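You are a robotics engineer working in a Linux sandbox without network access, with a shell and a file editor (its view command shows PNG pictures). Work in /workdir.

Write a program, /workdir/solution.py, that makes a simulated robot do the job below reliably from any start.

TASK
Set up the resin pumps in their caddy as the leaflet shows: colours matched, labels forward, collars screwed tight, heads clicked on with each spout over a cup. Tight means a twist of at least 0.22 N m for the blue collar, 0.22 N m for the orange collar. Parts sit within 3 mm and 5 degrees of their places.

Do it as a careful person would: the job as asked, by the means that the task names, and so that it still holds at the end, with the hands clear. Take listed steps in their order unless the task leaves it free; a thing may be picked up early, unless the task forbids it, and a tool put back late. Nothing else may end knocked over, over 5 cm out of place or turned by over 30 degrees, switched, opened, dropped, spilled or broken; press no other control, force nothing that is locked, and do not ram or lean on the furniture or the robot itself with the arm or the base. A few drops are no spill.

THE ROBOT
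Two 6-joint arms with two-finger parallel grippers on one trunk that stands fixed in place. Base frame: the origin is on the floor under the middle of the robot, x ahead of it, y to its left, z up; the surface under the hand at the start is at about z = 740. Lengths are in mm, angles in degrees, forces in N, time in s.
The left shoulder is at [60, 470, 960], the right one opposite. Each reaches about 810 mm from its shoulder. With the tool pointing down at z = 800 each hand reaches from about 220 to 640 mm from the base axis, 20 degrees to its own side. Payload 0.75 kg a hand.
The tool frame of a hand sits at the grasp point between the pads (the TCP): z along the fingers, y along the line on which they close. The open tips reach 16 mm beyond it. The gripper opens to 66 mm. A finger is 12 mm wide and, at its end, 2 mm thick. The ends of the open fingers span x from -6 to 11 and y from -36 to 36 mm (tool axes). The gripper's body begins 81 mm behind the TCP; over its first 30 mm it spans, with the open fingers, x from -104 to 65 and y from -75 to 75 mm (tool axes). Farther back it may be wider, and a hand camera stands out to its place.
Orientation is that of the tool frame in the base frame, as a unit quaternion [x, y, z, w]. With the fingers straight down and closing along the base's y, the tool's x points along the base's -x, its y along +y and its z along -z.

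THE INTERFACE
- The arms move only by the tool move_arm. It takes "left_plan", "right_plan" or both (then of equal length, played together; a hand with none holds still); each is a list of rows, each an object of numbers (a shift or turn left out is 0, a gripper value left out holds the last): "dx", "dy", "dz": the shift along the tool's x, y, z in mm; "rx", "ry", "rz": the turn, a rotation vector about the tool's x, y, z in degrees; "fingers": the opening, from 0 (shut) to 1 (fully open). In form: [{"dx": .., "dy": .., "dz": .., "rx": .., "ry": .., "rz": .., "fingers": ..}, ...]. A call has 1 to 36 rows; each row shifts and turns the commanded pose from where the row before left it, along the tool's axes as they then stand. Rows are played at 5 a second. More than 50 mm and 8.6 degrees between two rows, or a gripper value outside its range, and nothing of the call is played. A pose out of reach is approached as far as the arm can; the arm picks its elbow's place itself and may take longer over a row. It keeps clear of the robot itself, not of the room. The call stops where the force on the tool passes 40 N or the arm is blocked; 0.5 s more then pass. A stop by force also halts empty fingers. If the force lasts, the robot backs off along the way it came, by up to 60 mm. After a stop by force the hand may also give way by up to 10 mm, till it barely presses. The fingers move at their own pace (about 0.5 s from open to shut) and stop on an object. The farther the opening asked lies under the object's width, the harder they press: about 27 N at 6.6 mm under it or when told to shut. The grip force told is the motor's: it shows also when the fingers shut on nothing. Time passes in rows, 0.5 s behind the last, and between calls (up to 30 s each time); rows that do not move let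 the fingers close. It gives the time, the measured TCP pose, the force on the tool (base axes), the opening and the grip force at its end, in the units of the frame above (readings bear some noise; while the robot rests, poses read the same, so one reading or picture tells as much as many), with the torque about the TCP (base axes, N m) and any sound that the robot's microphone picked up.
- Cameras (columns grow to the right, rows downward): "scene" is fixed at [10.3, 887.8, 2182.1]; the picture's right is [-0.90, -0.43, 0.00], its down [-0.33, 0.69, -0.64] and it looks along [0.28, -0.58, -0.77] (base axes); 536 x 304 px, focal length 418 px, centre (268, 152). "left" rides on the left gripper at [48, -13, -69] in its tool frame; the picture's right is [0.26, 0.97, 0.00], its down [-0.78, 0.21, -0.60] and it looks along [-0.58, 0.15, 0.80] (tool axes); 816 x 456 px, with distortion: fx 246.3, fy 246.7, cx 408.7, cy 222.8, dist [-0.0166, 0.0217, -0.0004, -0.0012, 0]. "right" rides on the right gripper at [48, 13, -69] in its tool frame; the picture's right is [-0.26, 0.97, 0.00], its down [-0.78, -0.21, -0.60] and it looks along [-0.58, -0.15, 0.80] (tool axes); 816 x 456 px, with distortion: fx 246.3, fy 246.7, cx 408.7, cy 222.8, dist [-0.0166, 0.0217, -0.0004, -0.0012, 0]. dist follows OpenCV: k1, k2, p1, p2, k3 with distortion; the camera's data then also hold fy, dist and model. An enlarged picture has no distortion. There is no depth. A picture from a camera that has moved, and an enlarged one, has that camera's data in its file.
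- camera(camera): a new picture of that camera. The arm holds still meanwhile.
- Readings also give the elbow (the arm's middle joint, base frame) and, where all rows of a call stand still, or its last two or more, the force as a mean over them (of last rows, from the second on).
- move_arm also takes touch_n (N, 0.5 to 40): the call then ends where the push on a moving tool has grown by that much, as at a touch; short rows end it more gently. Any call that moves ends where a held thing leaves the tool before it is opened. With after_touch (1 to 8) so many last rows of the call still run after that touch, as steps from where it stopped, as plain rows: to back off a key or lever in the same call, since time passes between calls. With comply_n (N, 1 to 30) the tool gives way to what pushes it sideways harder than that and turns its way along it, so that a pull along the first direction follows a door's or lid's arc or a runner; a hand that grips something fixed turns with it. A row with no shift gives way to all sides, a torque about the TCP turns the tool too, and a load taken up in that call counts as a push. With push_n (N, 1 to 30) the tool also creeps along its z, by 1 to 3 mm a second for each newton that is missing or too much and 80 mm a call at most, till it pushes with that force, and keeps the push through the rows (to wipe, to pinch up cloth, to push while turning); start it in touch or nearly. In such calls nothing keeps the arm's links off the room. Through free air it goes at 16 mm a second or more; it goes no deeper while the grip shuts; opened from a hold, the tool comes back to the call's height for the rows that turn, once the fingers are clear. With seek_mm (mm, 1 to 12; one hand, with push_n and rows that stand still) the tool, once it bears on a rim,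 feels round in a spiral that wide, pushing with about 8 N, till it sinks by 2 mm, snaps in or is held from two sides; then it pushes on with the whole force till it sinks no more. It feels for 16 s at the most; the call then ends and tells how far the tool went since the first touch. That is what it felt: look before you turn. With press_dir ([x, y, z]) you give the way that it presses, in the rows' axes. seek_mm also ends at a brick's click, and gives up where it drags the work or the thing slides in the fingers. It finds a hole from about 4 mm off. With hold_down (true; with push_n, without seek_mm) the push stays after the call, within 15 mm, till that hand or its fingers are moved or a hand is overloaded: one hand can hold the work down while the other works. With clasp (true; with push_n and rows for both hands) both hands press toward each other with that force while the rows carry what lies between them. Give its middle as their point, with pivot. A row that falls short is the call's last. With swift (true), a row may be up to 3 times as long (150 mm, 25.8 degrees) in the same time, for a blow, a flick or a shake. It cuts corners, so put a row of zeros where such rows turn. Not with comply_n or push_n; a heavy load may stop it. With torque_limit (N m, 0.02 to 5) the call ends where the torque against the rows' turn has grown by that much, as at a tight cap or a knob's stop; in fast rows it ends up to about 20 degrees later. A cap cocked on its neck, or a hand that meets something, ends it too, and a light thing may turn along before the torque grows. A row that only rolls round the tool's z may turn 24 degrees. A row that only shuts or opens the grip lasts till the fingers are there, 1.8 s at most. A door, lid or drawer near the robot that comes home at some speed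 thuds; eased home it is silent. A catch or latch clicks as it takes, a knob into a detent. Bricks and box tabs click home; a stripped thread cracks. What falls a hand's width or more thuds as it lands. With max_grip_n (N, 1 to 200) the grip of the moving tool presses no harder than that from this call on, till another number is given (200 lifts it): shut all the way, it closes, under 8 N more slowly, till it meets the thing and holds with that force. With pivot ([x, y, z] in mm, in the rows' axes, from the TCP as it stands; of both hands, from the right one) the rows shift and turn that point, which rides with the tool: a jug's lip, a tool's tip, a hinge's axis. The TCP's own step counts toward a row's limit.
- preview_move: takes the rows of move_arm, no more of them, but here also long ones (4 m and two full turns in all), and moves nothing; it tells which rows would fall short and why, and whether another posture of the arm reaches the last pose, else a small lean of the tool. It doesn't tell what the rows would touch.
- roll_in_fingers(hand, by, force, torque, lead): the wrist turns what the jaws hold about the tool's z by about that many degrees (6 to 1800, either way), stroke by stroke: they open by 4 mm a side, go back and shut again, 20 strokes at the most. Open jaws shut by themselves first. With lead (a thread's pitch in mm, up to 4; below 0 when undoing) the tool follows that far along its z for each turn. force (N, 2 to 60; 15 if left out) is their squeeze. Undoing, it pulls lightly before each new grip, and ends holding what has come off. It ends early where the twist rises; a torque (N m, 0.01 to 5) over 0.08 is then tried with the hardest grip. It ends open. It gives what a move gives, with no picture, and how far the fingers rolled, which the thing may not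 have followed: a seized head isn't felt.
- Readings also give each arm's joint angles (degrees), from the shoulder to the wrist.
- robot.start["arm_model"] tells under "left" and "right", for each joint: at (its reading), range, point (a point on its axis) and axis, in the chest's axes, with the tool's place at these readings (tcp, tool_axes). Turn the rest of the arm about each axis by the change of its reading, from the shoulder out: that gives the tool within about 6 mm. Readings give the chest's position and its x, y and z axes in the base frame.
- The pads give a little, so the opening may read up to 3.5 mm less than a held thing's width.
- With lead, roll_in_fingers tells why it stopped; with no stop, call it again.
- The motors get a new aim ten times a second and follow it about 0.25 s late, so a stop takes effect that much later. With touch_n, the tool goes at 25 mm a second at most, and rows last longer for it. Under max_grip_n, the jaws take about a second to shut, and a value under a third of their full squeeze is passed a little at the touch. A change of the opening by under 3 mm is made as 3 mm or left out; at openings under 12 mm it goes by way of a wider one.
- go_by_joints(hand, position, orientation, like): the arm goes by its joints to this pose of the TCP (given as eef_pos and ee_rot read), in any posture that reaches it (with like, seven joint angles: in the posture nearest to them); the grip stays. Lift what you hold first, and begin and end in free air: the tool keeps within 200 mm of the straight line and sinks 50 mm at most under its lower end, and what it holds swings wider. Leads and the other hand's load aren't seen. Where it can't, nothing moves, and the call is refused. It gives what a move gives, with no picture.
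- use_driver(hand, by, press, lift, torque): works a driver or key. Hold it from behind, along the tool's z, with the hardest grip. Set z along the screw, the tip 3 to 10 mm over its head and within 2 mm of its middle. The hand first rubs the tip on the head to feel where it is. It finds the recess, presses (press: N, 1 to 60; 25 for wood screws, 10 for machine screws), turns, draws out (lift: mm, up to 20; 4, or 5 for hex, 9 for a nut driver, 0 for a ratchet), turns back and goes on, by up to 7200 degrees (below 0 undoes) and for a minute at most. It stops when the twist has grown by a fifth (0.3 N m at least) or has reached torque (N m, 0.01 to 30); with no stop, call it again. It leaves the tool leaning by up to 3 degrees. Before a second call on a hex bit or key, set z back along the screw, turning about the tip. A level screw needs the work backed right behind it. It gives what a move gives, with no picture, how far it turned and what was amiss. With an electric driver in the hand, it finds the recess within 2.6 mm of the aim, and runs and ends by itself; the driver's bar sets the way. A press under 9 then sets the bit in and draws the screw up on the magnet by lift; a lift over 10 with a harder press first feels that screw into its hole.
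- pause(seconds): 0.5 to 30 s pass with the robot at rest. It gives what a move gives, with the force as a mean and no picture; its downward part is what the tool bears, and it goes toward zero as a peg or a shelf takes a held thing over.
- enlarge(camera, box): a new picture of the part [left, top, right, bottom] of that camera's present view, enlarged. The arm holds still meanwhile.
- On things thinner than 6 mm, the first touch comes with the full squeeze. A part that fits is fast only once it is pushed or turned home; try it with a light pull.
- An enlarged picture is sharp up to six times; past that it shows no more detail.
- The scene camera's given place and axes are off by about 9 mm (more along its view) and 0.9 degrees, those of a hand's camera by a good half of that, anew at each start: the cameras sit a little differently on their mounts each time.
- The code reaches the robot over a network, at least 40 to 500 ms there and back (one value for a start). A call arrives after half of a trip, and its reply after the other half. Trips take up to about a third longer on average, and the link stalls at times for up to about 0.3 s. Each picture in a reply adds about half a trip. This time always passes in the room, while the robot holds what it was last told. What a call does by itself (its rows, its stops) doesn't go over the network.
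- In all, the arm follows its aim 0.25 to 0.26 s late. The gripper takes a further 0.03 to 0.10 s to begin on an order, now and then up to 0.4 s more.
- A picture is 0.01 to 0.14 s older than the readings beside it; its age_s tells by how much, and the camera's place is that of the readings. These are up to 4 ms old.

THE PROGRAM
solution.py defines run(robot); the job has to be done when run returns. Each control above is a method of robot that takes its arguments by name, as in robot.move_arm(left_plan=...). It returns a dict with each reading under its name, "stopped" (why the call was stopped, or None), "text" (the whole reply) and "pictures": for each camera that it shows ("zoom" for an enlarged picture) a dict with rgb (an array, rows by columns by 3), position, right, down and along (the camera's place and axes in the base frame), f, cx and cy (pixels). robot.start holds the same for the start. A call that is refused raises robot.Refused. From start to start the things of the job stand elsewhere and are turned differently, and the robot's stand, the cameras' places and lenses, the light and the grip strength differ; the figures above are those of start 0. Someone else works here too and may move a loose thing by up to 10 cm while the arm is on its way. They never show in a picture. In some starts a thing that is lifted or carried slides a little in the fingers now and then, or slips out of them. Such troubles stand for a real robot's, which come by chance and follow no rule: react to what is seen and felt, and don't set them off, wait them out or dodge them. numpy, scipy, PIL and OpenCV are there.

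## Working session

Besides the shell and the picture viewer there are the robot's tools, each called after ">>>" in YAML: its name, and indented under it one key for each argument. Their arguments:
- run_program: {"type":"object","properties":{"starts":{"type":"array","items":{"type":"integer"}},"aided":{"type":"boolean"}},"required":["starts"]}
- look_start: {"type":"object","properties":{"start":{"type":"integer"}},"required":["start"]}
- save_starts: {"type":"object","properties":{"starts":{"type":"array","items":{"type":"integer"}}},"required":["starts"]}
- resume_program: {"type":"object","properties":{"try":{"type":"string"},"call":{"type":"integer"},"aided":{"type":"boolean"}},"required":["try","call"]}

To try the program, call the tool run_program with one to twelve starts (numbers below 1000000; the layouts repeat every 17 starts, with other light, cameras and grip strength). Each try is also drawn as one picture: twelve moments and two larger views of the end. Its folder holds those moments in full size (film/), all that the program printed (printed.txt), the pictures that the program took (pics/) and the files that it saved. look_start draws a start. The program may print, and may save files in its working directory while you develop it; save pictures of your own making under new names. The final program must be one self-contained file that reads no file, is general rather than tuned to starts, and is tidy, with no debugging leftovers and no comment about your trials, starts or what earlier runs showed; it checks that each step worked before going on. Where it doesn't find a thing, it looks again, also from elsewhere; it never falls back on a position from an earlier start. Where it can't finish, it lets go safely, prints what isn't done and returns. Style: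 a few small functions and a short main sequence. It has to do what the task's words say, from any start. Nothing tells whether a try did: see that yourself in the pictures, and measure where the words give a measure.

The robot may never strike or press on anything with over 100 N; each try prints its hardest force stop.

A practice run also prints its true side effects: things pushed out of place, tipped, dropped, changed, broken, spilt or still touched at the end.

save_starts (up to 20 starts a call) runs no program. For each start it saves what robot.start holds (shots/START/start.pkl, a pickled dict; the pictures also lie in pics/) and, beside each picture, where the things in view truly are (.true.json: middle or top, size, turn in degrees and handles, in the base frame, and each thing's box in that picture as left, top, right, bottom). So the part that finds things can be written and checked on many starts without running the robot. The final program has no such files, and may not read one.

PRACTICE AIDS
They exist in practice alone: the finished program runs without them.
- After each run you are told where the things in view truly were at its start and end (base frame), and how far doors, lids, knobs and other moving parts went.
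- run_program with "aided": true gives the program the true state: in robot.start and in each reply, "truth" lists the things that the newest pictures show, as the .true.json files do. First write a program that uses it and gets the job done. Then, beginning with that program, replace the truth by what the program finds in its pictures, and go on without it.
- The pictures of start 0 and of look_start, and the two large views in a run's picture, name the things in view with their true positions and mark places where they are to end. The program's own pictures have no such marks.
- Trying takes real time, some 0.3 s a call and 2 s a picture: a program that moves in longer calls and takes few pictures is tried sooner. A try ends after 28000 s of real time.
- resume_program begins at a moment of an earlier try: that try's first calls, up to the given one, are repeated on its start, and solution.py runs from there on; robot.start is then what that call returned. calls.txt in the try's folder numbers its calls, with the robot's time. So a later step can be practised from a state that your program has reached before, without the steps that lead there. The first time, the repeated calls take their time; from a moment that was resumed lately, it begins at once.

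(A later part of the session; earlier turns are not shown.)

```bash
cd /workdir && cat src/i_hands.py
```

```text
# ---------------------------------------------------------------- taking and letting go

HEADROOM = {"bottle": 4, "pump": 4, "collar": 7.5, "head": 7.5, "cup": 4}  # how far above its place a thing may bear
NUDGED = np.array([1, 1, 0.1, 0.1, 0.1, 0.5])  # how far the work may have shifted a thing that stands in it
SHEEN = np.array([1.5, 0, 1.5, 0, 2, 0])  # how far a cup's glossy sides mislead the camera of the hand that holds it


def has_moved(thing, before):
    change = untwist(inv(before) @ thing.pose())
    return norm(thing.middle() - carry(before, thing.centre)) > 14 or norm(change[3:]) > 14


def approach(arm, thing, grip, opening, posture):
    """Goes to a posture short of a grip and then closer, making sure that the thing is still there."""
    before = thing.pose()
    make_way(arm)
    go(arm, posture, opening)
    for short in (BACK_OFF, 0.55 * BACK_OFF):
        settle(arm, thing.pose() @ grip @ shift(z=-short), 3, tries=2)
        if not recognise(arm, thing) or has_moved(thing, before):
            raise Trouble(f"the {thing} is not where it was")
    settle(arm, thing.pose() @ grip @ shift(z=-short), 2.5, tries=2)


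def close_on(arm, thing, grip, width, posture):
    """Moves in from a posture short of the grip and pinches the thing."""
    approach(arm, thing, grip, opening_for(width), posture)
    if settle(arm, thing.pose() @ grip, 2.2, tries=4, blocked=7) < 5:
        centre(arm, thing.pose() @ grip)
        set_fingers(arm, 0, max_grip_n=SQUEEZE[thing.kind])
        if -7 < arm.opening - width < 8:
            return
    thing.loosen(spread(5, 5) if thing.kind in LIES else FLAT / 5)
    let_go(arm, opening_for(width))
    raise Trouble(f"the fingers did not get hold of the {thing}")


def hold(arm, thing, grip):
    """From now on the thing goes with this hand."""
    thing.put(arm.pose() @ inv(grip), spread(2, 3), arm)
    arm.held, arm.width = thing, arm.opening


def still_holds(arm):
    return arm.opening > arm.width - 5


def check_grip(arm, *also, slid=1.0):
    """Measures how the held thing sits in the fingers; gives whether it showed, and a picture with these points too."""
    thing = arm.held
    if not still_holds(arm):
        raise Trouble(f"the {thing} has slipped out of the fingers")
    thing.loosen(slid * spread(1.5, 2))
    picture = photograph(arm, np.vstack([thing.marks(100, 15), *also]))
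    return confirm(picture, thing) or refit(picture, thing), picture


def let_go(arm, opening):
    """Opens the fingers and draws them back."""
    if arm.held and arm.held.parent is arm:
        arm.held.put(arm.held.pose(), spread(3, 4))
    set_fingers(arm, opening)
    arm.held = None
    slide(arm, arm.pose() @ shift(z=-BACK_OFF))


def pick_up(thing, options, grip):
    """Lifts a thing; the first time that it then doesn't show in the fingers as it should, it is put back down."""
    arm, (pose, width) = options.arm, options.grips.one(grip)
    try:
        close_on(arm, thing, pose, width, options.q[0][grip])
    except Trouble:
        options.grips.costs[:, options.grips.widths == width] += 1
        raise
    thing.taken_from = thing.pose()
    hold(arm, thing, pose)
    low = arm.pose()
    slide(arm, shift(z=LIFT[thing.kind]) @ low, 10)
    if not (check_grip(arm)[0] or thing.kind == "pump" or thing.put_back):
        thing.put_back = True
        ease_down(arm, low, np.zeros(3), LIFT[thing.kind], loose=False)
        let_go(arm, opening_for(width))
        raise Trouble(f"the {thing} has slid in the fingers")


def hand_over(giver, grip, width):
    """Passes what one hand holds to the other, which takes it with this grip."""
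    thing, taker = giver.held, giver.other()
    offering, waiting = meeting(giver, thing, grip)
    go(giver, offering)
    check_grip(giver)
    close_on(taker, thing, grip, width, waiting)
    hold(taker, thing, grip)
    let_go(giver, opening_for(giver.width))
    check_grip(taker)
    park(giver)


def landmarks(base):
    """The things that show where a base is: with a pump, also its bottle and the collar that is screwed onto that."""
    if base.kind != "pump":
        return [base]
    collar = world.one("collar", base.colour)
    return [world.one("bottle", base.colour), base] + [collar] * collar.fast


def compare(arm, place, watched):
    """Measures the held thing against the base of its place."""
    thing = arm.held
    seat = carry(place.pose(), thing.corners[thing.corners[:, 2] > -20] * 1.2)
    seen, *pictures = check_grip(arm, seat, slid=0.2)
    if watched:
        thing.loosen(SHEEN * (thing.kind == "cup"))
        pictures.append(photograph(arm.other(), np.vstack([thing.marks(100, 10 if seen else 40), seat])))
        seen = confirm(pictures[1], thing) or refit(pictures[1], thing) or seen
    if place.base and not seen:
        raise Trouble(f"the {thing} does not show in the fingers")
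    if place.base and not sum(confirm(picture, mark) for picture in pictures for mark in landmarks(place.base)):
        base = landmarks(place.base)[0]
        before = base.pose()
        if not recognise(arm.other() if watched else arm, base) or has_moved(base, before):
            raise Trouble(f"the {base} is not where it was")


def vagueness(thing, base):
    """The level direction in which it is least clear where a thing's foot is over a base, as long as the doubt."""
    foot = carry(thing.pose(), thing.corners[:, 2].min() * UP)[0]
    H = (adjoint(shift(*-foot)) @ (thing.jacobian() - base.jacobian()))[:2]
    sizes, ways = np.linalg.eigh(H @ world.covariance @ H.T)
    return np.r_[ways[:, -1], 0] * np.sqrt(sizes[-1])


def call_watcher(arm, place, directions):
    """Brings the other hand's camera to look at a place from a side not yet listed, and lists it; tells whether it could."""
    spot, vague = place.pose()[:3, 3] + 20 * UP, unit(vagueness(arm.held, place.base))
    unlike = directions[-2:] + [spot - arm.camera.pose()[:3, 3], vague - 0.45 * UP, -vague - 0.45 * UP]
    with contextlib.suppress(Trouble):
        watcher = look([arm.other()], spot, 160, 65, unlike, arm.held, place.heights[0])
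        directions.append(spot - watcher.camera.pose()[:3, 3])
        return True


def size_up(arm, place, directions):
    """Measures the held thing against its place from one side after another till that is clear; tells whether it is watched."""
    watched = False
    landmarks(place.base)[0].loosen(NUDGED)
    for _ in range(3):
        watched = call_watcher(arm, place, directions) or watched
        compare(arm, place, watched)
        if norm(vagueness(arm.held, place.base)) < 1.3:
            break
    return watched


def wiggle(arm, point):
    """Moves this point of the tool round a small spiral and back to its middle; gives why it stopped, if it did."""
    angles = np.arange(0, 1100, 45)
    spiral = carry(turn("z", angles), [(1, 0, 0)])[:, 0] * np.interp(angles, (0, 900, 1080), (1.5, 4.5, 0))[:, None]
    return follow(arm, [fine_step(arm, point, aside, weights=(4, 4, 0.2)) for aside in spiral], 2, 1)


def ease_down(arm, goal, point, rim, loose=True):
    """Lowers the tool towards goal in small steps till it bears on something; gives how far it stays above.

    Till it is past the rim, the wrist steers it; where a loose fit catches, it is wiggled once.
    """
    def miss():
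        return (carry(goal, point) - carry(arm.pose(), point))[0]

    reach = -arm.screws(arm.pose()[:3, 3])[2, 1]
    pressed, waited, wiggles = 0, 0, int(loose)
    while miss()[2] < 1.5:
        height, steering, sink = -miss()[2], 0.7 * (-miss()[2] > rim - 3 and pressed < 3), 0
        if pressed < 0.66 * reach + 2 * (wiggles < loose) + 8 * (height > rim + 5):
            waited = waited + 1 if height < rim + 7 and steering * norm(miss()[:2]) > 1 and waited < 2 else 0
            sink, turning = 0 if waited else 3, untwist(goal @ inv(arm.pose()))[3:] * steering
            move = np.r_[miss()[:2] * steering, -sink]
            if follow(arm, [fine_step(arm, point, move, turning, (4, 4, 1 if sink else 0.2), sink > 0)]):
                raise Trouble(f"the {arm.name} hand was stopped")
        elif wiggles and height > 3:
            wiggle(arm, point)
            wiggles -= 1
        else:
            break
        sunk = height + miss()[2]
        pressed = 0 if sunk > 2.5 else max(pressed + sink - sunk, 0)
    if pressed > 3:
        strain_by(arm, np.eye(6)[1] * (1 - pressed) / reach)
    return -miss()[2]


def askew(thing, place):
    return angle_between(thing.pose()[:3, 2], place.pose()[:3, 2]) > 8


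def has_tipped(arm, place):
    """A cup is held so lightly that it turns in the fingers, rather than stop the hand, when it catches."""
    return arm.held.kind == "cup" and check_grip(arm, slid=2)[0] and askew(arm.held, place)


def bring_over(arm, place):
    """Carries the held thing to above its place; gives the turn in which it will sit."""
    thing = arm.held
    grips = Grips(inv(thing.local)[None], [arm.width], place.extra[:, None])
    options = Options(arm, thing, place.pose(), place.heights[0], grips)
    options.costs += detour(options, arm.joints(), options.q[2])
    heading = next(options.ranked(), None)
    if heading is None:
        raise Trouble(f"the {thing} cannot be set down as it is held")
    make_way(arm)
    go(arm, options.q[2][heading])
    check_grip(arm)
    return turn("z", HEADINGS[heading[0]])


def lower(arm, place, heading, watched):
    """Lowers the held thing into its place, looking on the way; if it tips or catches, lifts it and gives False."""
    thing = arm.held
    for height in place.heights:
        goal = shift(z=height) @ place.pose() @ heading @ inv(thing.local)
        if askew(thing, place) or settle(arm, goal, 2.5, carry(thing.local, -height * UP), tries=2, blocked=8) > 10:
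            break
        compare(arm, place, watched)
    else:
        above = ease_down(arm, place.pose() @ heading @ inv(thing.local), thing.local[:3, 3], height - 10)
        if not place.base or above < HEADROOM[thing.kind] and not has_tipped(arm, place):
            return True
    slide(arm, shift(z=place.heights[0] + place.pose()[2, 3] - thing.pose()[2, 3]) @ arm.pose(), 10)
    return False


def set_down(arm, place):
    """Sets the held thing down in its place; starts anew, watched from another side, if it turns in the fingers or catches."""
    thing, directions = arm.held, []
    if place.base:
        thing.seats[place.base] = place.local
    for _ in range(4):
        heading = bring_over(arm, place)
        if not askew(thing, place) and lower(arm, place, heading, place.base and size_up(arm, place, directions)):
            thing.put(likeness(thing, place.pose() @ heading, thing.pose()), spread(2, 3), place.base)
            return make_way(arm)
    raise Trouble(f"the {thing} does not go into its place")


def plan_drag(thing, frame, grips):
    """The options, grip and shift that best drag a thing into the open; the grips are given in a frame on it."""
    drags = turn("z", HEADINGS)[:, None] @ shift(np.arange(10, 71, 10)) @ turn("z", -HEADINGS)[:, None]
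    ends, choices = carry(drags[:, -1], thing.middle())[:, 0], []
    ways = np.flatnonzero(in_work_area(ends - (60, 0, 0)))
    for arm in world.arms:
        options = Options(arm, thing, frame, 10, grips)
        distances = options.room.tree.query
        free = distances(carry(drags, thing.marks(60)))[0].min(2).sum(1) + 3 * distances(ends + 80 * UP)[0]
        for grip, way in itertools.product(itertools.islice(options.ranked(), 25), ways):
            pose, width = grips.one(grip)
            path = follow_range(arm, options.room, drags[way] @ frame @ pose, options.q[1][grip], width)
            if len(path) == len(drags[way]):
                choices.append((options.costs[grip] + 2 * strain(path[-1]) - free[way] / 50, options, grip, drags[way, -1]))
    if not choices:
        raise Trouble(f"no grip takes the {thing}")
    return min(choices, key=lambda choice: choice[0])[1:]


def pinch_foot(bottle):
    """Takes a lying bottle by its foot and drags it; gives the shift."""
    lean = np.arange(-90, 91, 10)
    grips = Grips(shift(z=14) @ turn("y", lean), 0 * lean + 56, 0.0, (0, 90, 180, 270))
    options, grip, drag = plan_drag(bottle, bottle.pose(), grips)
    close_on(options.arm, bottle, *grips.one(grip), options.q[0][grip])
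    slide(options.arm, drag @ options.arm.pose(), 8)
    let_go(options.arm, FULL_OPENING)
    return drag


def hook_top(thing):
    """Drags a thing with the fingertips on it or in its hole; they stand a little apart, so that shutting frees it."""
    spot, marks, wide = thing.middle(), thing.marks(300), thing.kind == "bottle"
    spot += 18 * wide * unit(by_nearness(spot)[0].shoulder - spot)
    top = shift(*spot[:2], marks[norm((marks - spot)[:, :2], axis=1) < 25, 2].max() - 3)
    lean, roll = combos(range(0, 51 + 30 * wide, 10), range(0, 360, 30))
    tips = Grips(turn("y", 180 + lean) @ turn("z", roll) @ shift(*-FINGERTIPS), 0 * lean, lean / 20)
    options, grip, drag = plan_drag(thing, top, tips)
    arm, pose = options.arm, inv(thing.pose()) @ top @ tips.poses[grip]
    approach(arm, thing, pose, 5, options.q[0][grip])
    settle(arm, shift(z=9) @ thing.pose() @ pose, 2, tries=3)
    ease_down(arm, shift(z=-7) @ thing.pose() @ pose, FINGERTIPS, 8, loose=False)
    for move in (shift(z=-6), drag, shift(z=12)):
        slide(arm, move @ arm.pose(), 8)
    let_go(arm, 0)
    return drag


def draw_out(thing):
    """Drags a thing that no grip lifts out into the open."""
    if thing.kind == "bottle":
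        with contextlib.suppress(Trouble):
            return thing.put(pinch_foot(thing) @ thing.pose(), spread(8, 12))
    thing.put(hook_top(thing) @ thing.pose(), spread(8, 12))


def carry_towards(thing, goal):
    """Takes a thing to its place or, failing that, to where it can be taken better."""
    for padding in (PADDING, 0, -4):
        cost, options, grip, second, place = plan_transfer(thing, goal, padding)
        if np.isfinite(cost):
            break
    else:
        return draw_out(thing)
    arm = options.arm
    pick_up(thing, options, grip)
    if second:
        hand_over(arm, *options.grips.one(second))
        arm = arm.other()
    set_down(arm, place)
    let_go(arm, opening_for(arm.width))


def lay_aside(arm):
    """Leaves what the hand holds in a free place far from the caddy or where it came from, as low as the hand can go."""
    thing, caddy = arm.held, world.one("caddy")
    with contextlib.suppress(Trouble):
        slide(arm, shift(z=LIFT[thing.kind]) @ arm.pose())
    places = sorted(rest_places(thing), key=lambda place: -norm(place.pose()[:3, 3] - caddy.middle()))
    places += [Place(thing, None, thing.taken_from, (LIFT[thing.kind], 10)), *lying_places(arm)]
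    for spare, place in itertools.product((0, 5, 12, 30), places):
        with contextlib.suppress(Trouble):
            if still_holds(arm):
                return set_down(arm, Place(thing, place.base, shift(z=spare) @ place.local, place.heights, place.extra))


def recover():
    """Empties the hands after a step has gone wrong, and sees whether the caddy has been moved."""
    for arm in world.arms:
        thing = arm.held
        if thing:
            if still_holds(arm):
                lay_aside(arm)
            lost = not still_holds(arm)
            with contextlib.suppress(Trouble):
                let_go(arm, opening_for(arm.width))
            thing.known = not lost
    locate(world.one("caddy"), 1)


# ---------------------------------------------------------------- drawing the caddy within reach

WORK_PLACE = np.array([335.0, -75.0, 180.0])
LAG_PER_MM = 2.3


def flat_pose(place):
    return shift(place[..., 0], place[..., 1], TABLE) @ turn("z", place[..., 2])


@functools.cache
def caddy_grips(caddy):
    """Grips on the two inner pocket walls together, and for a long reach on one outer wall."""
    y, flip, lean, side = combos((12, 20, 28, 36, 44), (90, -90), range(-40, 41, 10), (-14, -7, 0, 7, 14))
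    tips = turn("y", 180 + lean) @ turn("x", side) @ shift(z=-13)
    both = shift(0, y, 25 + np.abs(side) / 3) @ turn("z", flip) @ tips
    one = [shift(x, y, 26) @ turn("z", flip) @ tips for x in (-86, 86)]
    cost = np.abs(side) / 5 + np.abs(lean) / 40
    grips = Grips(np.vstack([both] + one), np.repeat([52.5, 4.8, 4.8], len(y)), np.r_[cost, cost + 9, cost + 9], [0])
    hands = {width: hand_pieces(1, opening_for(width))[5:] for width in set(grips.widths)}
    cross_walls = caddy.cloud[np.abs(caddy.cloud[:, 1] - POCKET["blue"][1]) > 28]
    for kind, width in enumerate(grips.widths):
        gap = -depth_inside(hands[width], carry(inv(grips.poses[0, kind]), cross_walls))
        grips.costs[0, kind] += 2 * ramp(gap, 14, 5) if gap > 5 else np.inf
    return grips


def caddy_way(caddy, room):
    """Poses along which the caddy slides to the work place, as clear of other things as can be."""
    start = np.r_[caddy.pose()[:2, 3], WORK_PLACE[2] + wrap(yaw_of(caddy.pose()) - WORK_PLACE[2])]
    rim, draw = caddy.pieces[0].skin(14), np.random.default_rng(0)
    rim = rim[(rim[:, 2] < 8) & (np.abs(rim[:, :2] / (110, 75)).max(1) > 0.9)]
    best, least = np.array([start + (WORK_PLACE - start) * share for share in (0, 0.3, 0.6, 1)]), np.inf
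    for trial in range(600):
        stops = best + draw.normal(size=(4, 3)) * np.outer((0, 1, 1, 0.3), (1, 1, 0.6)) * trial * (600 - trial) / 4000
        path = np.vstack([np.linspace(a, b, 12, endpoint=False) for a, b in zip(stops, stops[1:])] + [stops[-1]])
        points = carry(flat_pose(path), rim)
        gaps = np.minimum(room.tree.query(points, distance_upper_bound=30)[0], points[..., 0] - STAND_FRONT).min(1)
        tight, length = ramp(gaps, 30, 0), norm(np.diff(stops, axis=0) * (1, 1, 1.5), axis=1).sum()
        cost = (8 * np.maximum(tight - tight[0] * (gaps[0] < 20) / 2, 0).max() ** 2 + 4 * tight.mean()
                + length / 150 + norm((stops[-1] - WORK_PLACE) / (15, 20, 8)) ** 2)
        if cost < least:
            best, least, way = stops, cost, path
    return flat_pose(way)


def haul(arm, room, poses, width):
    """Takes the hand that holds the caddy through these poses; gives by how much the caddy's turn lags at the end.

    The lag shows in how far the walls prise the fingers open, and the hand turns on by as much.
    A hand that pushes away from its shoulder dips, so it is aimed higher.
    """
    shut, lead, lag = arm.opening, 0, 0
    reach = norm(poses[:, :2, 3] - arm.shoulder[:2], axis=1)
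    poses = shift(z=np.clip(reach - np.minimum.accumulate(reach), 0, 5)) @ poses
    for part in np.array_split(poses, 3) + [poses[[-1] * 4]] * 2:
        turned = turn("z", np.linspace(lead, lag, len(part) + 1)[1:]) @ part
        turned[:, :3, 3] = part[:, :3, 3]
        path = follow_range(arm, room, turned, arm.joints(), width)
        stopped = not len(path) or follow(arm, path, 8, 3)
        lead, lag = lag, -np.sign(arm.torque[2]) * LAG_PER_MM * max(arm.opening - shut, 0) * (width > 10)
        if stopped or len(path) < len(part):
            break
    return lag


def drag_caddy(caddy, leeway):
    """Takes the caddy by its pocket walls as far along its way as one grip allows; tells whether it was there."""
    arm = by_nearness(caddy.middle())[0]
    locate(caddy, 1, [arm])
    options = Options(arm, caddy, caddy.pose(), 10, caddy_grips(caddy))
    way = caddy_way(caddy, options.room)
    if norm(untwist(inv(caddy.pose()) @ way[-1]) / (22, 22, 99, 99, 99, 10)) < leeway:
        return True
    choices = []
    for grip in itertools.islice(options.ranked(), 60):
        width = options.grips.widths[grip[1]]
        path = follow_range(arm, options.room, way @ options.grips.poses[grip], options.q[1][grip], width)
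        if len(path) > 3:
            choices.append((options.costs[grip] + strain(path).mean() - 12 * len(path) / len(way), grip, width, len(path)))
    if not choices:
        raise Trouble("the caddy is out of reach")
    _, grip, width, count = min(choices)
    options.grips.costs[grip] += 1
    close_on(arm, caddy, options.grips.poses[grip], width, options.q[0][grip])
    lag = haul(arm, options.room, way[:count if width > 10 else min(count, 12)] @ inv(way[0]) @ arm.pose(), width)
    T = shift(*arm.pose()[:3, 3]) @ turn("z", -lag) @ shift(*-arm.pose()[:3, 3]) @ arm.pose() @ inv(options.grips.poses[grip])
    caddy.put(flat_pose(np.r_[T[:2, 3], yaw_of(T)]), FLAT / 3)
    relax(arm)
    let_go(arm, opening_for(width))
    return False
```

```bash
cd /workdir && cat src/c_arm.py src/j_steps.py src/z_main.py
```

```text
# ---------------------------------------------------------------- the arms

UPPER_ARM, FOREARM, HAND = (59.55, 300.0), 300.0, 199.7
JOINT_LIMITS = np.array([[-120, -100, 6, -171, -101, -171], [120, 66, 174, 171, 122, 171]])
JOINT_PLAY = np.array([0.24, 0.65, 0.34, 0.08, 0.1, 0.25])
JOINT_STIFFNESS = np.radians([43, 265, 227, 78, 37, 10.4])
FULL_OPENING = 66.0
FLANGE = turn("y", 90)
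FELL_SHORT = "out of reach"


class Arm:
    """One arm, with the errors of its joint readings as unknowns of the filter.

    Each joint has a fixed offset and one that wanders with the posture, and
    shoulder, elbow and wrist sag under the weight that they hold out.
    """
    OFFSET, WANDER, SAG = [0.8, 1.0, 1.2, 2.5, 2.5, 2.5], [0.08, 0.12, 0.12, 0.2, 0.2, 0.2], [0.5] * 3

    def __init__(self, name, side):
        self.name, self.side = name, side
        self.shoulder = np.array([60.0, 470 * side, 960])
        self.block = world.enrol(self, self.OFFSET + self.WANDER + self.SAG)
        self.errors = np.zeros(15)
        right, along = np.array([0.2555 * side, 0.9668, 0]), unit(np.array([-0.5763, 0.1523 * side, 0.8029]))
        right = unit(right - along * (along @ right))
        self.mount = shift(47.7, -12.6 * side, -68.9)
        self.mount[:3, :3] = np.c_[right, np.cross(along, right), along]
        self.camera, self.mount_offsets = Frame(self, self.mount, (3.5, 3.5, 7, 0.5, 0.5, 0.5)), []
        self.hand = Thing("hand", hand_pieces(side, FULL_OPENING))
        self.hand.put(np.eye(4), np.zeros(6))
        self.hand.parent, self.opening = self, FULL_OPENING
        self.held = self.width = self.readings = self.grey = None
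        self.play, self.lead = JOINT_PLAY, np.zeros(6)
        self.note(world.robot.start)

    def links(self, q):
        """The frames of the six joints and of the tool, at angles q or a stack of them."""
        q = np.moveaxis(q, -1, 0)
        waist = shift(*self.shoulder) @ turn("z", q[0])
        shoulder = waist @ turn("y", q[1])
        elbow = shoulder @ shift(UPPER_ARM[0], 0, UPPER_ARM[1]) @ turn("y", q[2] - 90)
        roll = elbow @ shift(FOREARM) @ turn("x", q[3])
        bend = roll @ turn("y", q[4])
        spin = bend @ turn("x", q[5])
        return waist, shoulder, elbow, roll, bend, spin, spin @ shift(HAND) @ FLANGE

    def forward(self, q):
        return self.links(q)[-1]

    def inverse(self, T, bend):
        """The joint angles for tool poses T with the wrist bent to that side (1 or -1)."""
        x, y, z = np.moveaxis(T[..., :3, 3] - HAND * T[..., :3, 2] - self.shoulder, -1, 0)
        upper, span = np.hypot(*UPPER_ARM), np.sqrt(x * x + y * y + z * z)
        with np.errstate(invalid="ignore"):
            lift = np.arccos((upper ** 2 + span ** 2 - FOREARM ** 2) / (2 * upper * span))
            fold = np.arccos((span ** 2 - upper ** 2 - FOREARM ** 2) / (2 * upper * FOREARM))
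        rise = np.arctan2(z, np.hypot(x, y)) + lift
        waist, pitch = np.degrees(np.arctan2(y, x)), np.degrees(fold - rise)
        shoulder = np.degrees(np.arctan2(*UPPER_ARM[::-1]) - rise)
        M = turn("y", -pitch) @ turn("z", -waist) @ T @ FLANGE.T
        wrist = [np.arctan2(bend * M[..., 1, 0], -bend * M[..., 2, 0]), bend * np.arccos(M[..., 0, 0].clip(-1, 1)),
                 np.arctan2(bend * M[..., 0, 1], bend * M[..., 0, 2])]
        return np.stack([waist, shoulder, pitch + 90 - shoulder, *np.degrees(wrist)], -1)

    def error_map(self, q):
        """How the unknowns make up the error of each joint reading."""
        links = self.links(q)
        lever = [(links[-1][:3, 3] - links[j][:3, 3]) @ np.cross(links[j][:3, 1], UP) for j in (1, 2, 4)]
        sag = np.zeros((6, 3))
        sag[(1, 2, 4), (0, 1, 2)] = np.divide(lever, (600, 400, HAND))
        return np.c_[np.eye(6), np.eye(6), sag]

    def joints(self):
        """The true joint angles, as far as they are known."""
        return self.readings + self.to_joints @ self.errors

    def pose(self):
        if self.true_pose is None:
            self.true_pose = self.forward(self.joints()) @ self.leftover
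        return self.true_pose

    def screws(self, at=(0, 0, 0)):
        """How a degree of each joint shifts this point and turns the tool, in base axes."""
        links = shift(*np.negative(at)) @ self.links(self.joints())
        return np.transpose([adjoint(T)[:, axis] for T, axis in zip(links, (5, 4, 4, 3, 4, 3))])

    def jacobian(self):
        J = np.zeros((6, len(world.covariance)))
        J[:, self.block] = self.screws() @ self.to_joints
        return J

    def nudge(self, step):
        self.errors, self.true_pose = self.errors + step, None

    def note(self, reply):
        """Takes in the readings of a reply."""
        angles = np.delete(reply[self.name + "_joint angles"], 2) * np.array([-self.side, 1, 1] + [-self.side, 1, -self.side])
        if self.readings is not None:
            self.let_wander(norm(angles - self.readings))
        self.readings, self.to_joints = angles, self.error_map(angles)
        self.force, self.torque = np.array(reply[self.name + "_force"]), np.array(reply[self.name + "_ft_torque"])
        if abs(reply[self.name + "_gripper_width"] - self.opening) > 0.3:
            self.opening = reply[self.name + "_gripper_width"]
            self.hand.shape(hand_pieces(self.side, self.opening))
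        T = shift(*reply[self.name + "_eef_pos"])
        T[:3, :3] = Rotation.from_quat(reply[self.name + "_ee_rot"]).as_matrix()
        self.note_pose(T)

    def note_camera(self, data):
        """Takes in the camera's place that comes with a picture, and learns which mount that assumes."""
        place = shift(*data["position"])
        place[:3, :3] = Rotation.from_matrix(np.c_[data["right"], data["down"], data["along"]]).as_matrix()
        self.mount_offsets.append(untwist(inv(self.forward(self.readings) @ self.mount) @ place))
        self.note_pose(place @ inv(self.mount @ twist(np.median(self.mount_offsets, axis=0))))

    def note_pose(self, T):
        self.leftover, self.true_pose = inv(self.forward(self.readings)) @ T, None

    def let_wander(self, travel):
        keep, P = np.exp(-travel / 90), world.covariance
        rows = np.arange(6, 12) + self.block.start
        P[rows, :] *= keep
        P[:, rows] *= keep
        P[rows, rows] += (1 - keep ** 2) * np.square(self.WANDER)
        self.errors[6:12] *= keep

    def friction(self):
        """How far the aim must lead each joint to move it; the shoulder needs more the more it bears."""
        load = self.to_joints[1, 12] * (1.2 if self.held and self.held.kind == "bottle" else 1)
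        return self.play * (1, 0.25 + 0.85 * load, 1, 1, 1, 1)

    def learn_play(self, lead, moved, short):
        """After a move: how far the aim now leads each joint, and how much lead a joint needs to turn back."""
        turned = (lead * self.lead < -self.friction() ** 2 / 2) & (norm(moved) < 15)
        self.play = self.play + 0.15 * turned * np.clip(short * np.sign(lead), -0.4, 0.4)
        self.play = np.clip(self.play, 0.6 * JOINT_PLAY, 1.6 * JOINT_PLAY)
        self.lead = np.clip(np.where(np.abs(moved) > 0.15, 2 * lead, lead + short), -self.friction(), self.friction())

    def other(self):
        return next(arm for arm in world.arms if arm is not self)


def listen(sounds):
    """A snap fastens the head that is nearest to a hand, and a pop frees it."""
    hands = np.array([arm.pose()[:3, 3] for arm in world.arms])
    for sound in re.findall("snap|pop", sounds):
        min(world.all("head"), key=lambda head: norm(hands - head.middle(), axis=1).min()).fast = sound == "snap"


def command(name, **arguments):
    """Calls a control of the robot and takes in its readings."""
    try:
        reply = getattr(world.robot, name)(**arguments)
    except world.robot.Refused as refusal:
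        raise Trouble(f"{name} was refused: {refusal}") from None
    for arm in world.arms:
        arm.note(reply)
    listen(str(reply.get("heard")))
    return reply


def rows_through(poses, mm, degrees):
    """Rows for move_arm that lead along the poses in steps no longer than given."""
    steps = np.array([untwist(inv(A) @ B) for A, B in zip(poses, poses[1:])])
    time = np.r_[0, np.cumsum(np.maximum(norm(steps[:, :3], axis=1) / mm, norm(steps[:, 3:], axis=1) / degrees) + 1e-6)]
    marks = np.interp(np.linspace(0, time[-1], int(time[-1]) + 2), time, np.arange(len(poses)))
    stops = [poses[k] @ twist(steps[k] * (mark - k)) for mark in marks for k in [min(int(mark), len(steps) - 1)]]
    return [dict(zip(("dx", "dy", "dz", "rx", "ry", "rz"), untwist(inv(A) @ B).tolist()))
            for A, B in zip(stops, stops[1:])]


def play(arm, aims, mm, degrees, opening=None, **options):
    """Takes the arm's aim through these joint angles, counted from the first; gives why it stopped, if it did."""
    rows = rows_through(arm.forward(np.array(aims)), mm, degrees) + [{}] * 2
    if opening is not None:
        rows[0]["fingers"] = float(np.clip(opening / FULL_OPENING, 0, 1))
    for first in range(0, len(rows), 36):
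        reply = command("move_arm", **{arm.name + "_plan": rows[first:first + 36]}, **options)
        if reply["stopped"] or FELL_SHORT in reply["text"]:
            arm.lead = np.zeros(6)
            return reply["stopped"] or FELL_SHORT


def follow(arm, path, mm=35, degrees=8, **options):
    """Moves through these joint angles, leading each joint by its play; gives why it stopped."""
    start, readings, lead = arm.joints(), arm.readings, arm.lead
    aims, reached = [readings + lead], start
    for q in path:
        moves = np.abs(q - reached) > arm.play / 4
        lead, reached = np.where(moves, np.sign(q - reached) * arm.friction(), lead), np.where(moves, q, reached)
        aims.append(reached - start + readings + lead - (arm.error_map(q) - arm.to_joints) @ arm.errors)
    stopped = play(arm, aims, mm, degrees, **options)
    if not stopped:
        arm.learn_play(lead, arm.readings - readings, aims[-1] - lead - arm.readings)
    return stopped


def strain_by(arm, change):
    """Changes the aim of each joint by so much, so that a tool that is held up presses more or less."""
    return play(arm, [arm.readings, arm.readings + change], 5, 2)


def bend_wrist(arm, side):
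    """Bends a wrist that has stalled straight, to this side if the robot can follow that."""
    for bend, roll in itertools.product((14 * side, -14 * side), (0, 8, -8, 20, -20, 45, -45)):
        aims = [arm.readings, arm.readings + (0, 0, 0, roll, bend - arm.readings[4], -roll)]
        rows = rows_through(arm.forward(np.array(aims)), 35, 8)
        if "short" not in world.robot.preview_move(**{arm.name + "_plan": rows})["text"]:
            return play(arm, aims, 35, 8)


def straight_path(arm, start, goal):
    """The joint angles that take the tool straight from joint angles start to pose goal."""
    T = arm.forward(start)
    way = untwist(inv(T) @ goal)
    count = int(norm(way[:3]) / 5 + norm(way[3:]) / 3) + 1
    path = arm.inverse(np.array([T @ twist(way * (k + 1) / count) for k in range(count)]), np.sign(start[4]))
    smooth = np.abs(np.diff(np.vstack([start, path]), axis=0)).max() < 30
    if not (smooth and np.all((path > JOINT_LIMITS[0] - 3) & (path < JOINT_LIMITS[1] + 3))):
        raise Trouble(f"the {arm.name} arm cannot go straight there")
    return path


def slide(arm, goal, mm=15, **options):
    """Moves the tool straight to a pose; gives why it stopped on the way, if it did."""
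    return follow(arm, straight_path(arm, arm.joints(), goal @ inv(arm.leftover)), mm, 6, **options)


def settle(arm, goal, tolerance, point=(0, 0, 0), tries=6, blocked=np.inf):
    """Corrects the pose till this point of the tool is where goal puts it; gives the distance that is left."""
    for done in range(tries + 1):
        miss = norm(carry(arm.pose(), point) - carry(goal, point))
        there = miss < tolerance and norm(untwist(inv(goal) @ arm.pose())[3:]) < max(tolerance, 1.5)
        if there or done == tries or done > 1 and miss > blocked:
            return miss
        if slide(arm, goal, 10):
            raise Trouble(f"the {arm.name} hand ran into something")


def fine_step(arm, point, move, rotation=(0, 0, 0), weights=(4, 4, 4), sinking=False):
    """Joint angles that move a point of the tool a little by the wrist alone, or by the sinking shoulder too.

    Waist and elbow stay as they are, since they start with a jerk.
    """
    slopes, weights = arm.screws(carry(arm.pose(), point)[0]), np.r_[weights, 1, 1, 1]
    used, step = [1, 3, 4, 5] if sinking else [3, 4, 5], np.zeros(6)
    step[used] = np.linalg.lstsq(weights[:, None] * slopes[:, used], weights * np.r_[move, rotation], None)[0]
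    step[1] = max(step[1], 0)
    return arm.joints() + step


def centre(arm, goal):
    """Brings the tool's axis through the origin of goal, by the wrist alone."""
    for _ in range(3):
        miss = goal[:3, 3] - arm.pose()[:3, 3]
        if norm(miss @ arm.pose()[:3, :2]) > 1.2:
            follow(arm, [fine_step(arm, (0, 0, 0), 0.8 * miss)])


def relax(arm):
    """Gives way to whatever the hand pushes against."""
    command("move_arm", **{arm.name + "_plan": [{}] * 6}, comply_n=1)
    arm.lead = np.zeros(6)


def set_fingers(arm, opening, **options):
    rows = [{"fingers": float(np.clip(opening / FULL_OPENING, 0, 1))}, {}]
    command("move_arm", **{arm.name + "_plan": rows}, **options)


# ---------------------------------------------------------------- the steps of the leaflet

COLLAR_RESTING, COLLAR_HOME, COLLAR_GRIP, COLLAR_WIDTH = -3.7, -12.9, 15.0, 35.7
PITCH, STROKE = 3.0, 268
TWISTS = (0.3, 0.28, 0.26)  # N m; the lesser ones are for fingers that slip before the first
HEAD_HOME, HEAD_TOP = 24.0, 25.0


def learn_label(bottle):
    """Looks at a bottle from one side after another till its label shows."""
    directions = []
    while len(directions) < 4 and not label_of(bottle):
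        view(bottle, 55, directions)
    return label_of(bottle)


def place_for(thing, colour):
    """Where the leaflet puts a thing; None for a bottle whose label does not show."""
    caddy = world.one("caddy")
    if thing.kind == "bottle":
        if not learn_label(thing):
            return None
        thing.colour, face = label_of(thing)
        return Place(thing, caddy, shift(*POCKET[thing.colour], CADDY_FLOOR) @ turn("z", -90 * face), (48, 34))
    if thing.kind == "cup":
        return Place(thing, caddy, shift(*RING[colour], CADDY_FLOOR), (32, 18))
    if thing.kind == "pump":
        return Place(thing, world.one("bottle", colour), shift(z=BOTTLE_HEIGHT), PUMP_HEIGHTS)
    pump = world.one("pump", colour)
    if thing.kind == "collar":
        return Place(thing, pump, shift(z=COLLAR_RESTING), (54, 34, 16))
    forward = turn("z", yaw_of(caddy.pose()) - 90 - yaw_of(pump.pose()))
    return Place(thing, pump, shift(z=HEAD_HOME) @ forward, (32, 22))


def misplacement(thing, place):
    """How far a thing is from its place: aside and above in mm, tilted and turned in degrees."""
    T = inv(place.pose()) @ thing.pose()
    return norm(T[:2, 3]), T[2, 3], angle_between(T[:3, 2], UP), yaw_of(T) * (SYMMETRY[thing.kind] > 0)


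def sits(thing, place):
    aside, above, tilted, turned = misplacement(thing, place)
    return aside < 4.5 and above < HEADROOM[thing.kind] and tilted < 8 and abs(turned) < 30


def centre_on(thing, base, doubt, height=None):
    """Takes a round thing to be upright on the axis of its base, at this height or as high as it was."""
    height = height or (inv(base.pose()) @ thing.pose())[2, 3]
    thing.put(likeness(thing, base.pose() @ shift(z=height), thing.pose()), doubt, base)


def install(thing, colour=None):
    """Brings a thing into its place and sees that it sits there."""
    for _ in range(5):
        locate(thing, 1)
        place = place_for(thing, colour)
        if place and sits(thing, place):
            return thing.put(thing.pose(), spread(0.5, 0.5), place.base)
        carry_towards(thing, place)
    raise Trouble(f"the {thing} does not get to its place")


def from_above(thing, tool, width, headings=HEADINGS):
    """The arm, grip, width and posture with which a tool pose on a thing's axis is best reached."""
    grips, choices = Grips(tool[None], [width], 0.0, headings), []
    for arm in world.arms:
        options = Options(arm, thing, thing.pose(), 0, grips)
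        choices += [(options.costs[grip] + abs(options.q[1][grip][5]) / 90, options, grip) for grip in options.ranked()]
    if not choices:
        raise Trouble(f"the {thing} cannot be reached from above")
    _, options, grip = min(choices, key=lambda choice: choice[0])
    return options.arm, thing, *grips.one(grip), options.q[0][grip]


def spin(arm, angle, pace, sink=0.0, **options):
    """Turns the tool about its axis by the last joint while it sinks by so much; gives why it stopped."""
    end = fine_step(arm, (0, 0, 0), -sink * UP, sinking=True) + angle * np.eye(6)[5]
    return follow(arm, np.linspace(arm.joints(), end, int(abs(angle) / 5) + 2)[1:], 35, pace, **options)


def stroke(arm, collar, angle, pace, torque):
    """Takes a fresh grip on the collar and screws it on; tells whether it came to resist with this torque."""
    set_fingers(arm, opening_for(COLLAR_WIDTH))
    spin(arm, -STROKE / 2 - arm.readings[5], 8)
    goal = likeness(collar, collar.pose(), arm.pose() @ turn("y", 180)) @ shift(z=COLLAR_GRIP) @ turn("y", 180)
    settle(arm, goal, 2, tries=3)
    centre(arm, goal)
    set_fingers(arm, 0)
    if abs(arm.opening - COLLAR_WIDTH + 1) > 3:
        raise Trouble(f"the fingers have missed the {collar}")
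    start, thread = arm.readings[5], max(collar.local[2, 3] - COLLAR_HOME, 0)
    stopped = spin(arm, angle, pace, min(angle * PITCH / 360, thread), torque_limit=torque)
    collar.local = shift(z=-min((arm.readings[5] - start) * PITCH / 360, thread)) @ collar.local
    return "torque" in (stopped or "")


def tighten(collar):
    """Screws a collar down till it resists, proves the twist slowly, and sees that it is all the way down."""
    arm, *grip = from_above(collar, shift(z=COLLAR_GRIP) @ turn("y", 180), COLLAR_WIDTH)
    bottle, pump = world.one("bottle", collar.colour), world.one("pump", collar.colour)
    close_on(arm, *grip)
    collar.put(shift(*collar.middle() - collar.centre), spread(1, 1), pump)
    try:
        tight = any(stroke(arm, collar, STROKE, 8, 0.15) and any(stroke(arm, collar, 24, 1, torque) for torque in TWISTS)
                    for _ in range(8))
    finally:
        let_go(arm, opening_for(COLLAR_WIDTH))
        centre_on(collar, pump, (0.4, 0.4, 3, 3, 3, 3))
        bottle.loosen(2 * NUDGED)
    locate(collar, 2)
    _, above, tilted, _ = misplacement(collar, place_for(collar, collar.colour))
    if not tight or above + COLLAR_RESTING > COLLAR_HOME + 4.5 or tilted > 6:
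        raise Trouble(f"the {collar} is not screwed tight")


def press_till_snap(arm, head):
    """Pushes straight down with the fingertips, harder and harder and rocking them in between, till the head snaps."""
    per_newton, force = -np.degrees(arm.screws(carry(arm.pose(), FINGERTIPS)[0])[2]) / 1000 / JOINT_STIFFNESS, 0
    for more in (20, 5, 5):
        if not head.fast:
            if strain_by(arm, more * per_newton):
                return
            force += more
        if not head.fast and wiggle(arm, FINGERTIPS):
            return
    strain_by(arm, -force * per_newton)


def click_on(head):
    """Presses a head onto its stem."""
    arm, _, grip, _, posture = from_above(head, shift(z=HEAD_TOP) @ turn("y", 180) @ shift(*-FINGERTIPS), 0)
    approach(arm, head, grip, 15, posture)
    goal = shift(*carry(head.pose(), HEAD_TOP * UP)[0]) @ turn("z", yaw_of(arm.pose())) @ turn("x", 180) @ shift(*-FINGERTIPS)
    settle(arm, goal @ shift(z=-6), 2, tries=3)
    ease_down(arm, goal @ shift(z=3), FINGERTIPS, 5, loose=False)
    press_till_snap(arm, head)
    slide(arm, arm.pose() @ shift(z=-BACK_OFF))
    head.loosen(spread(1, 4))


def aim_spout(head):
    """Turns a head till its spout points at the ring."""
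    for _ in range(5):
        head.loosen(spread(1, 3))
        locate(head, 2)
        turned = misplacement(head, place_for(head, head.colour))[3]
        if abs(turned) < (3 if head.fast else 2):
            return
        arm, *grip = from_above(head, shift(z=22) @ turn("y", 180), 26, [0, 180])
        close_on(arm, *grip)
        head.loosen(spread(1, 3))
        track(photograph(arm, head.marks(100, 12)), head)
        turned = misplacement(head, place_for(head, head.colour))[3]
        spin(arm, turned, 1)
        head.local = head.local @ turn("z", -turned)
        let_go(arm, opening_for(26))
    raise Trouble(f"the spout of the {head} does not stay over its ring")


def fit_pump(pump):
    install(pump, pump.colour)
    centre_on(pump, pump.parent, spread(0.4, 0.4), BOTTLE_HEIGHT)


def fit_collar(collar):
    install(collar, collar.colour)
    tighten(collar)
    centre_on(collar, world.one("pump", collar.colour), spread(0.4, 0.4))
    collar.fast = True


def fit_head(head):
    """Sets a head on, aims it and clicks it home; one that pops loose while it is turned is clicked on again."""
    for _ in range(4):
        if not head.fast:
            install(head, head.colour)
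            aim_spout(head)
        if not head.fast:
            click_on(head)
        aim_spout(head)
        if head.fast:
            return
    raise Trouble(f"the {head} does not click")


def bring_caddy():
    caddy = world.one("caddy")
    if not any(drag_caddy(caddy, leeway) for leeway in np.linspace(1, 1.8, 7)):
        raise Trouble("the caddy does not come within reach")
    world.one("rack").loosen(FLAT / 3)
    find_rack()
    check_loose_things()


def attempt(step, *arguments):
    """Does a step, and does it again from the beginning if it goes wrong; tells whether it worked."""
    for _ in range(6):
        try:
            step(*arguments)
            return True
        except Exception as trouble:
            print(trouble)
                recover()
    return False


def furnish(robot):
    """Sets up the arms and the things to be found."""
    world.begin(robot)
    world.arms += [Arm("left", 1), Arm("right", -1)]
    world.things += [Thing("caddy", caddy_pieces()), Thing("leaflet", leaflet_pieces()),
                     Thing("rack", rack_pieces(*COLOURS)), Thing("board", board_pieces())]
    for colour in COLOURS:
        world.things += [Thing("bottle", bottle_pieces()), Thing("pump", pump_pieces(colour), colour),
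                         Thing("collar", collar_pieces(colour), colour), Thing("head", head_pieces(colour), colour),
                         Thing("cup", cup_pieces())]


def fit_bottles():
    """Sets the bottles in their pockets; if someone has moved the empty caddy, it is first drawn back."""
    bottles, strayed = world.all("bottle"), norm(world.one("caddy").pose()[:2, 3] - WORK_PLACE[:2])
    if strayed > 40 and all(bottle.known and not bottle.parent for bottle in bottles):
        bring_caddy()
    for bottle in sorted(bottles, key=lambda bottle: bottle.middle()[0]):
        install(bottle)


def fit_cup(colour):
    """Sets the nearest free cup in a ring, and again if it has caught on the rim and leans."""
    ring = carry(world.one("caddy").pose(), (*RING[colour], 0))
    free = [cup for cup in world.all("cup") if cup.colour in (None, colour)]
    cup = min(free, key=lambda cup: (cup.colour != colour, norm(cup.middle() - ring)))
    cup.colour = colour
    for _ in range(3):
        install(cup, colour)
        cup.loosen(spread(2, 10))
        locate(cup, 2)
        if sits(cup, place_for(cup, colour)):
            return
    raise Trouble(f"the {cup} does not stand upright in its ring")


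def look_over():
    """Sees that the later steps have left spouts and cups as they should be."""
    for colour in COLOURS:
        fit_head(world.one("head", colour))
    for colour in COLOURS:
        fit_cup(colour)


def leaflet_steps():
    """What is to be done, in the order of the leaflet."""
    steps = [("bottles in their pockets", fit_bottles)]
    steps += [(f"{colour} pump in its bottle", fit_pump, world.one("pump", colour)) for colour in COLOURS]
    steps += [(f"{colour} collar tight", fit_collar, world.one("collar", colour)) for colour in COLOURS]
    steps += [(f"{colour} head clicked on", fit_head, world.one("head", colour)) for colour in COLOURS]
    return steps + [(f"cup under the {colour} spout", fit_cup, colour) for colour in COLOURS] + [("last look", look_over)]


def run(robot):
    furnish(robot)
    todo = [("finding the parts", survey), ("caddy within reach", bring_caddy)] + leaflet_steps()
    while todo and attempt(*todo[0][1:]):
        todo.pop(0)
    for arm in world.arms:
        attempt(park, arm)
    print("Not done: " + ", ".join(step[0] for step in todo) if todo else "All done.")
```

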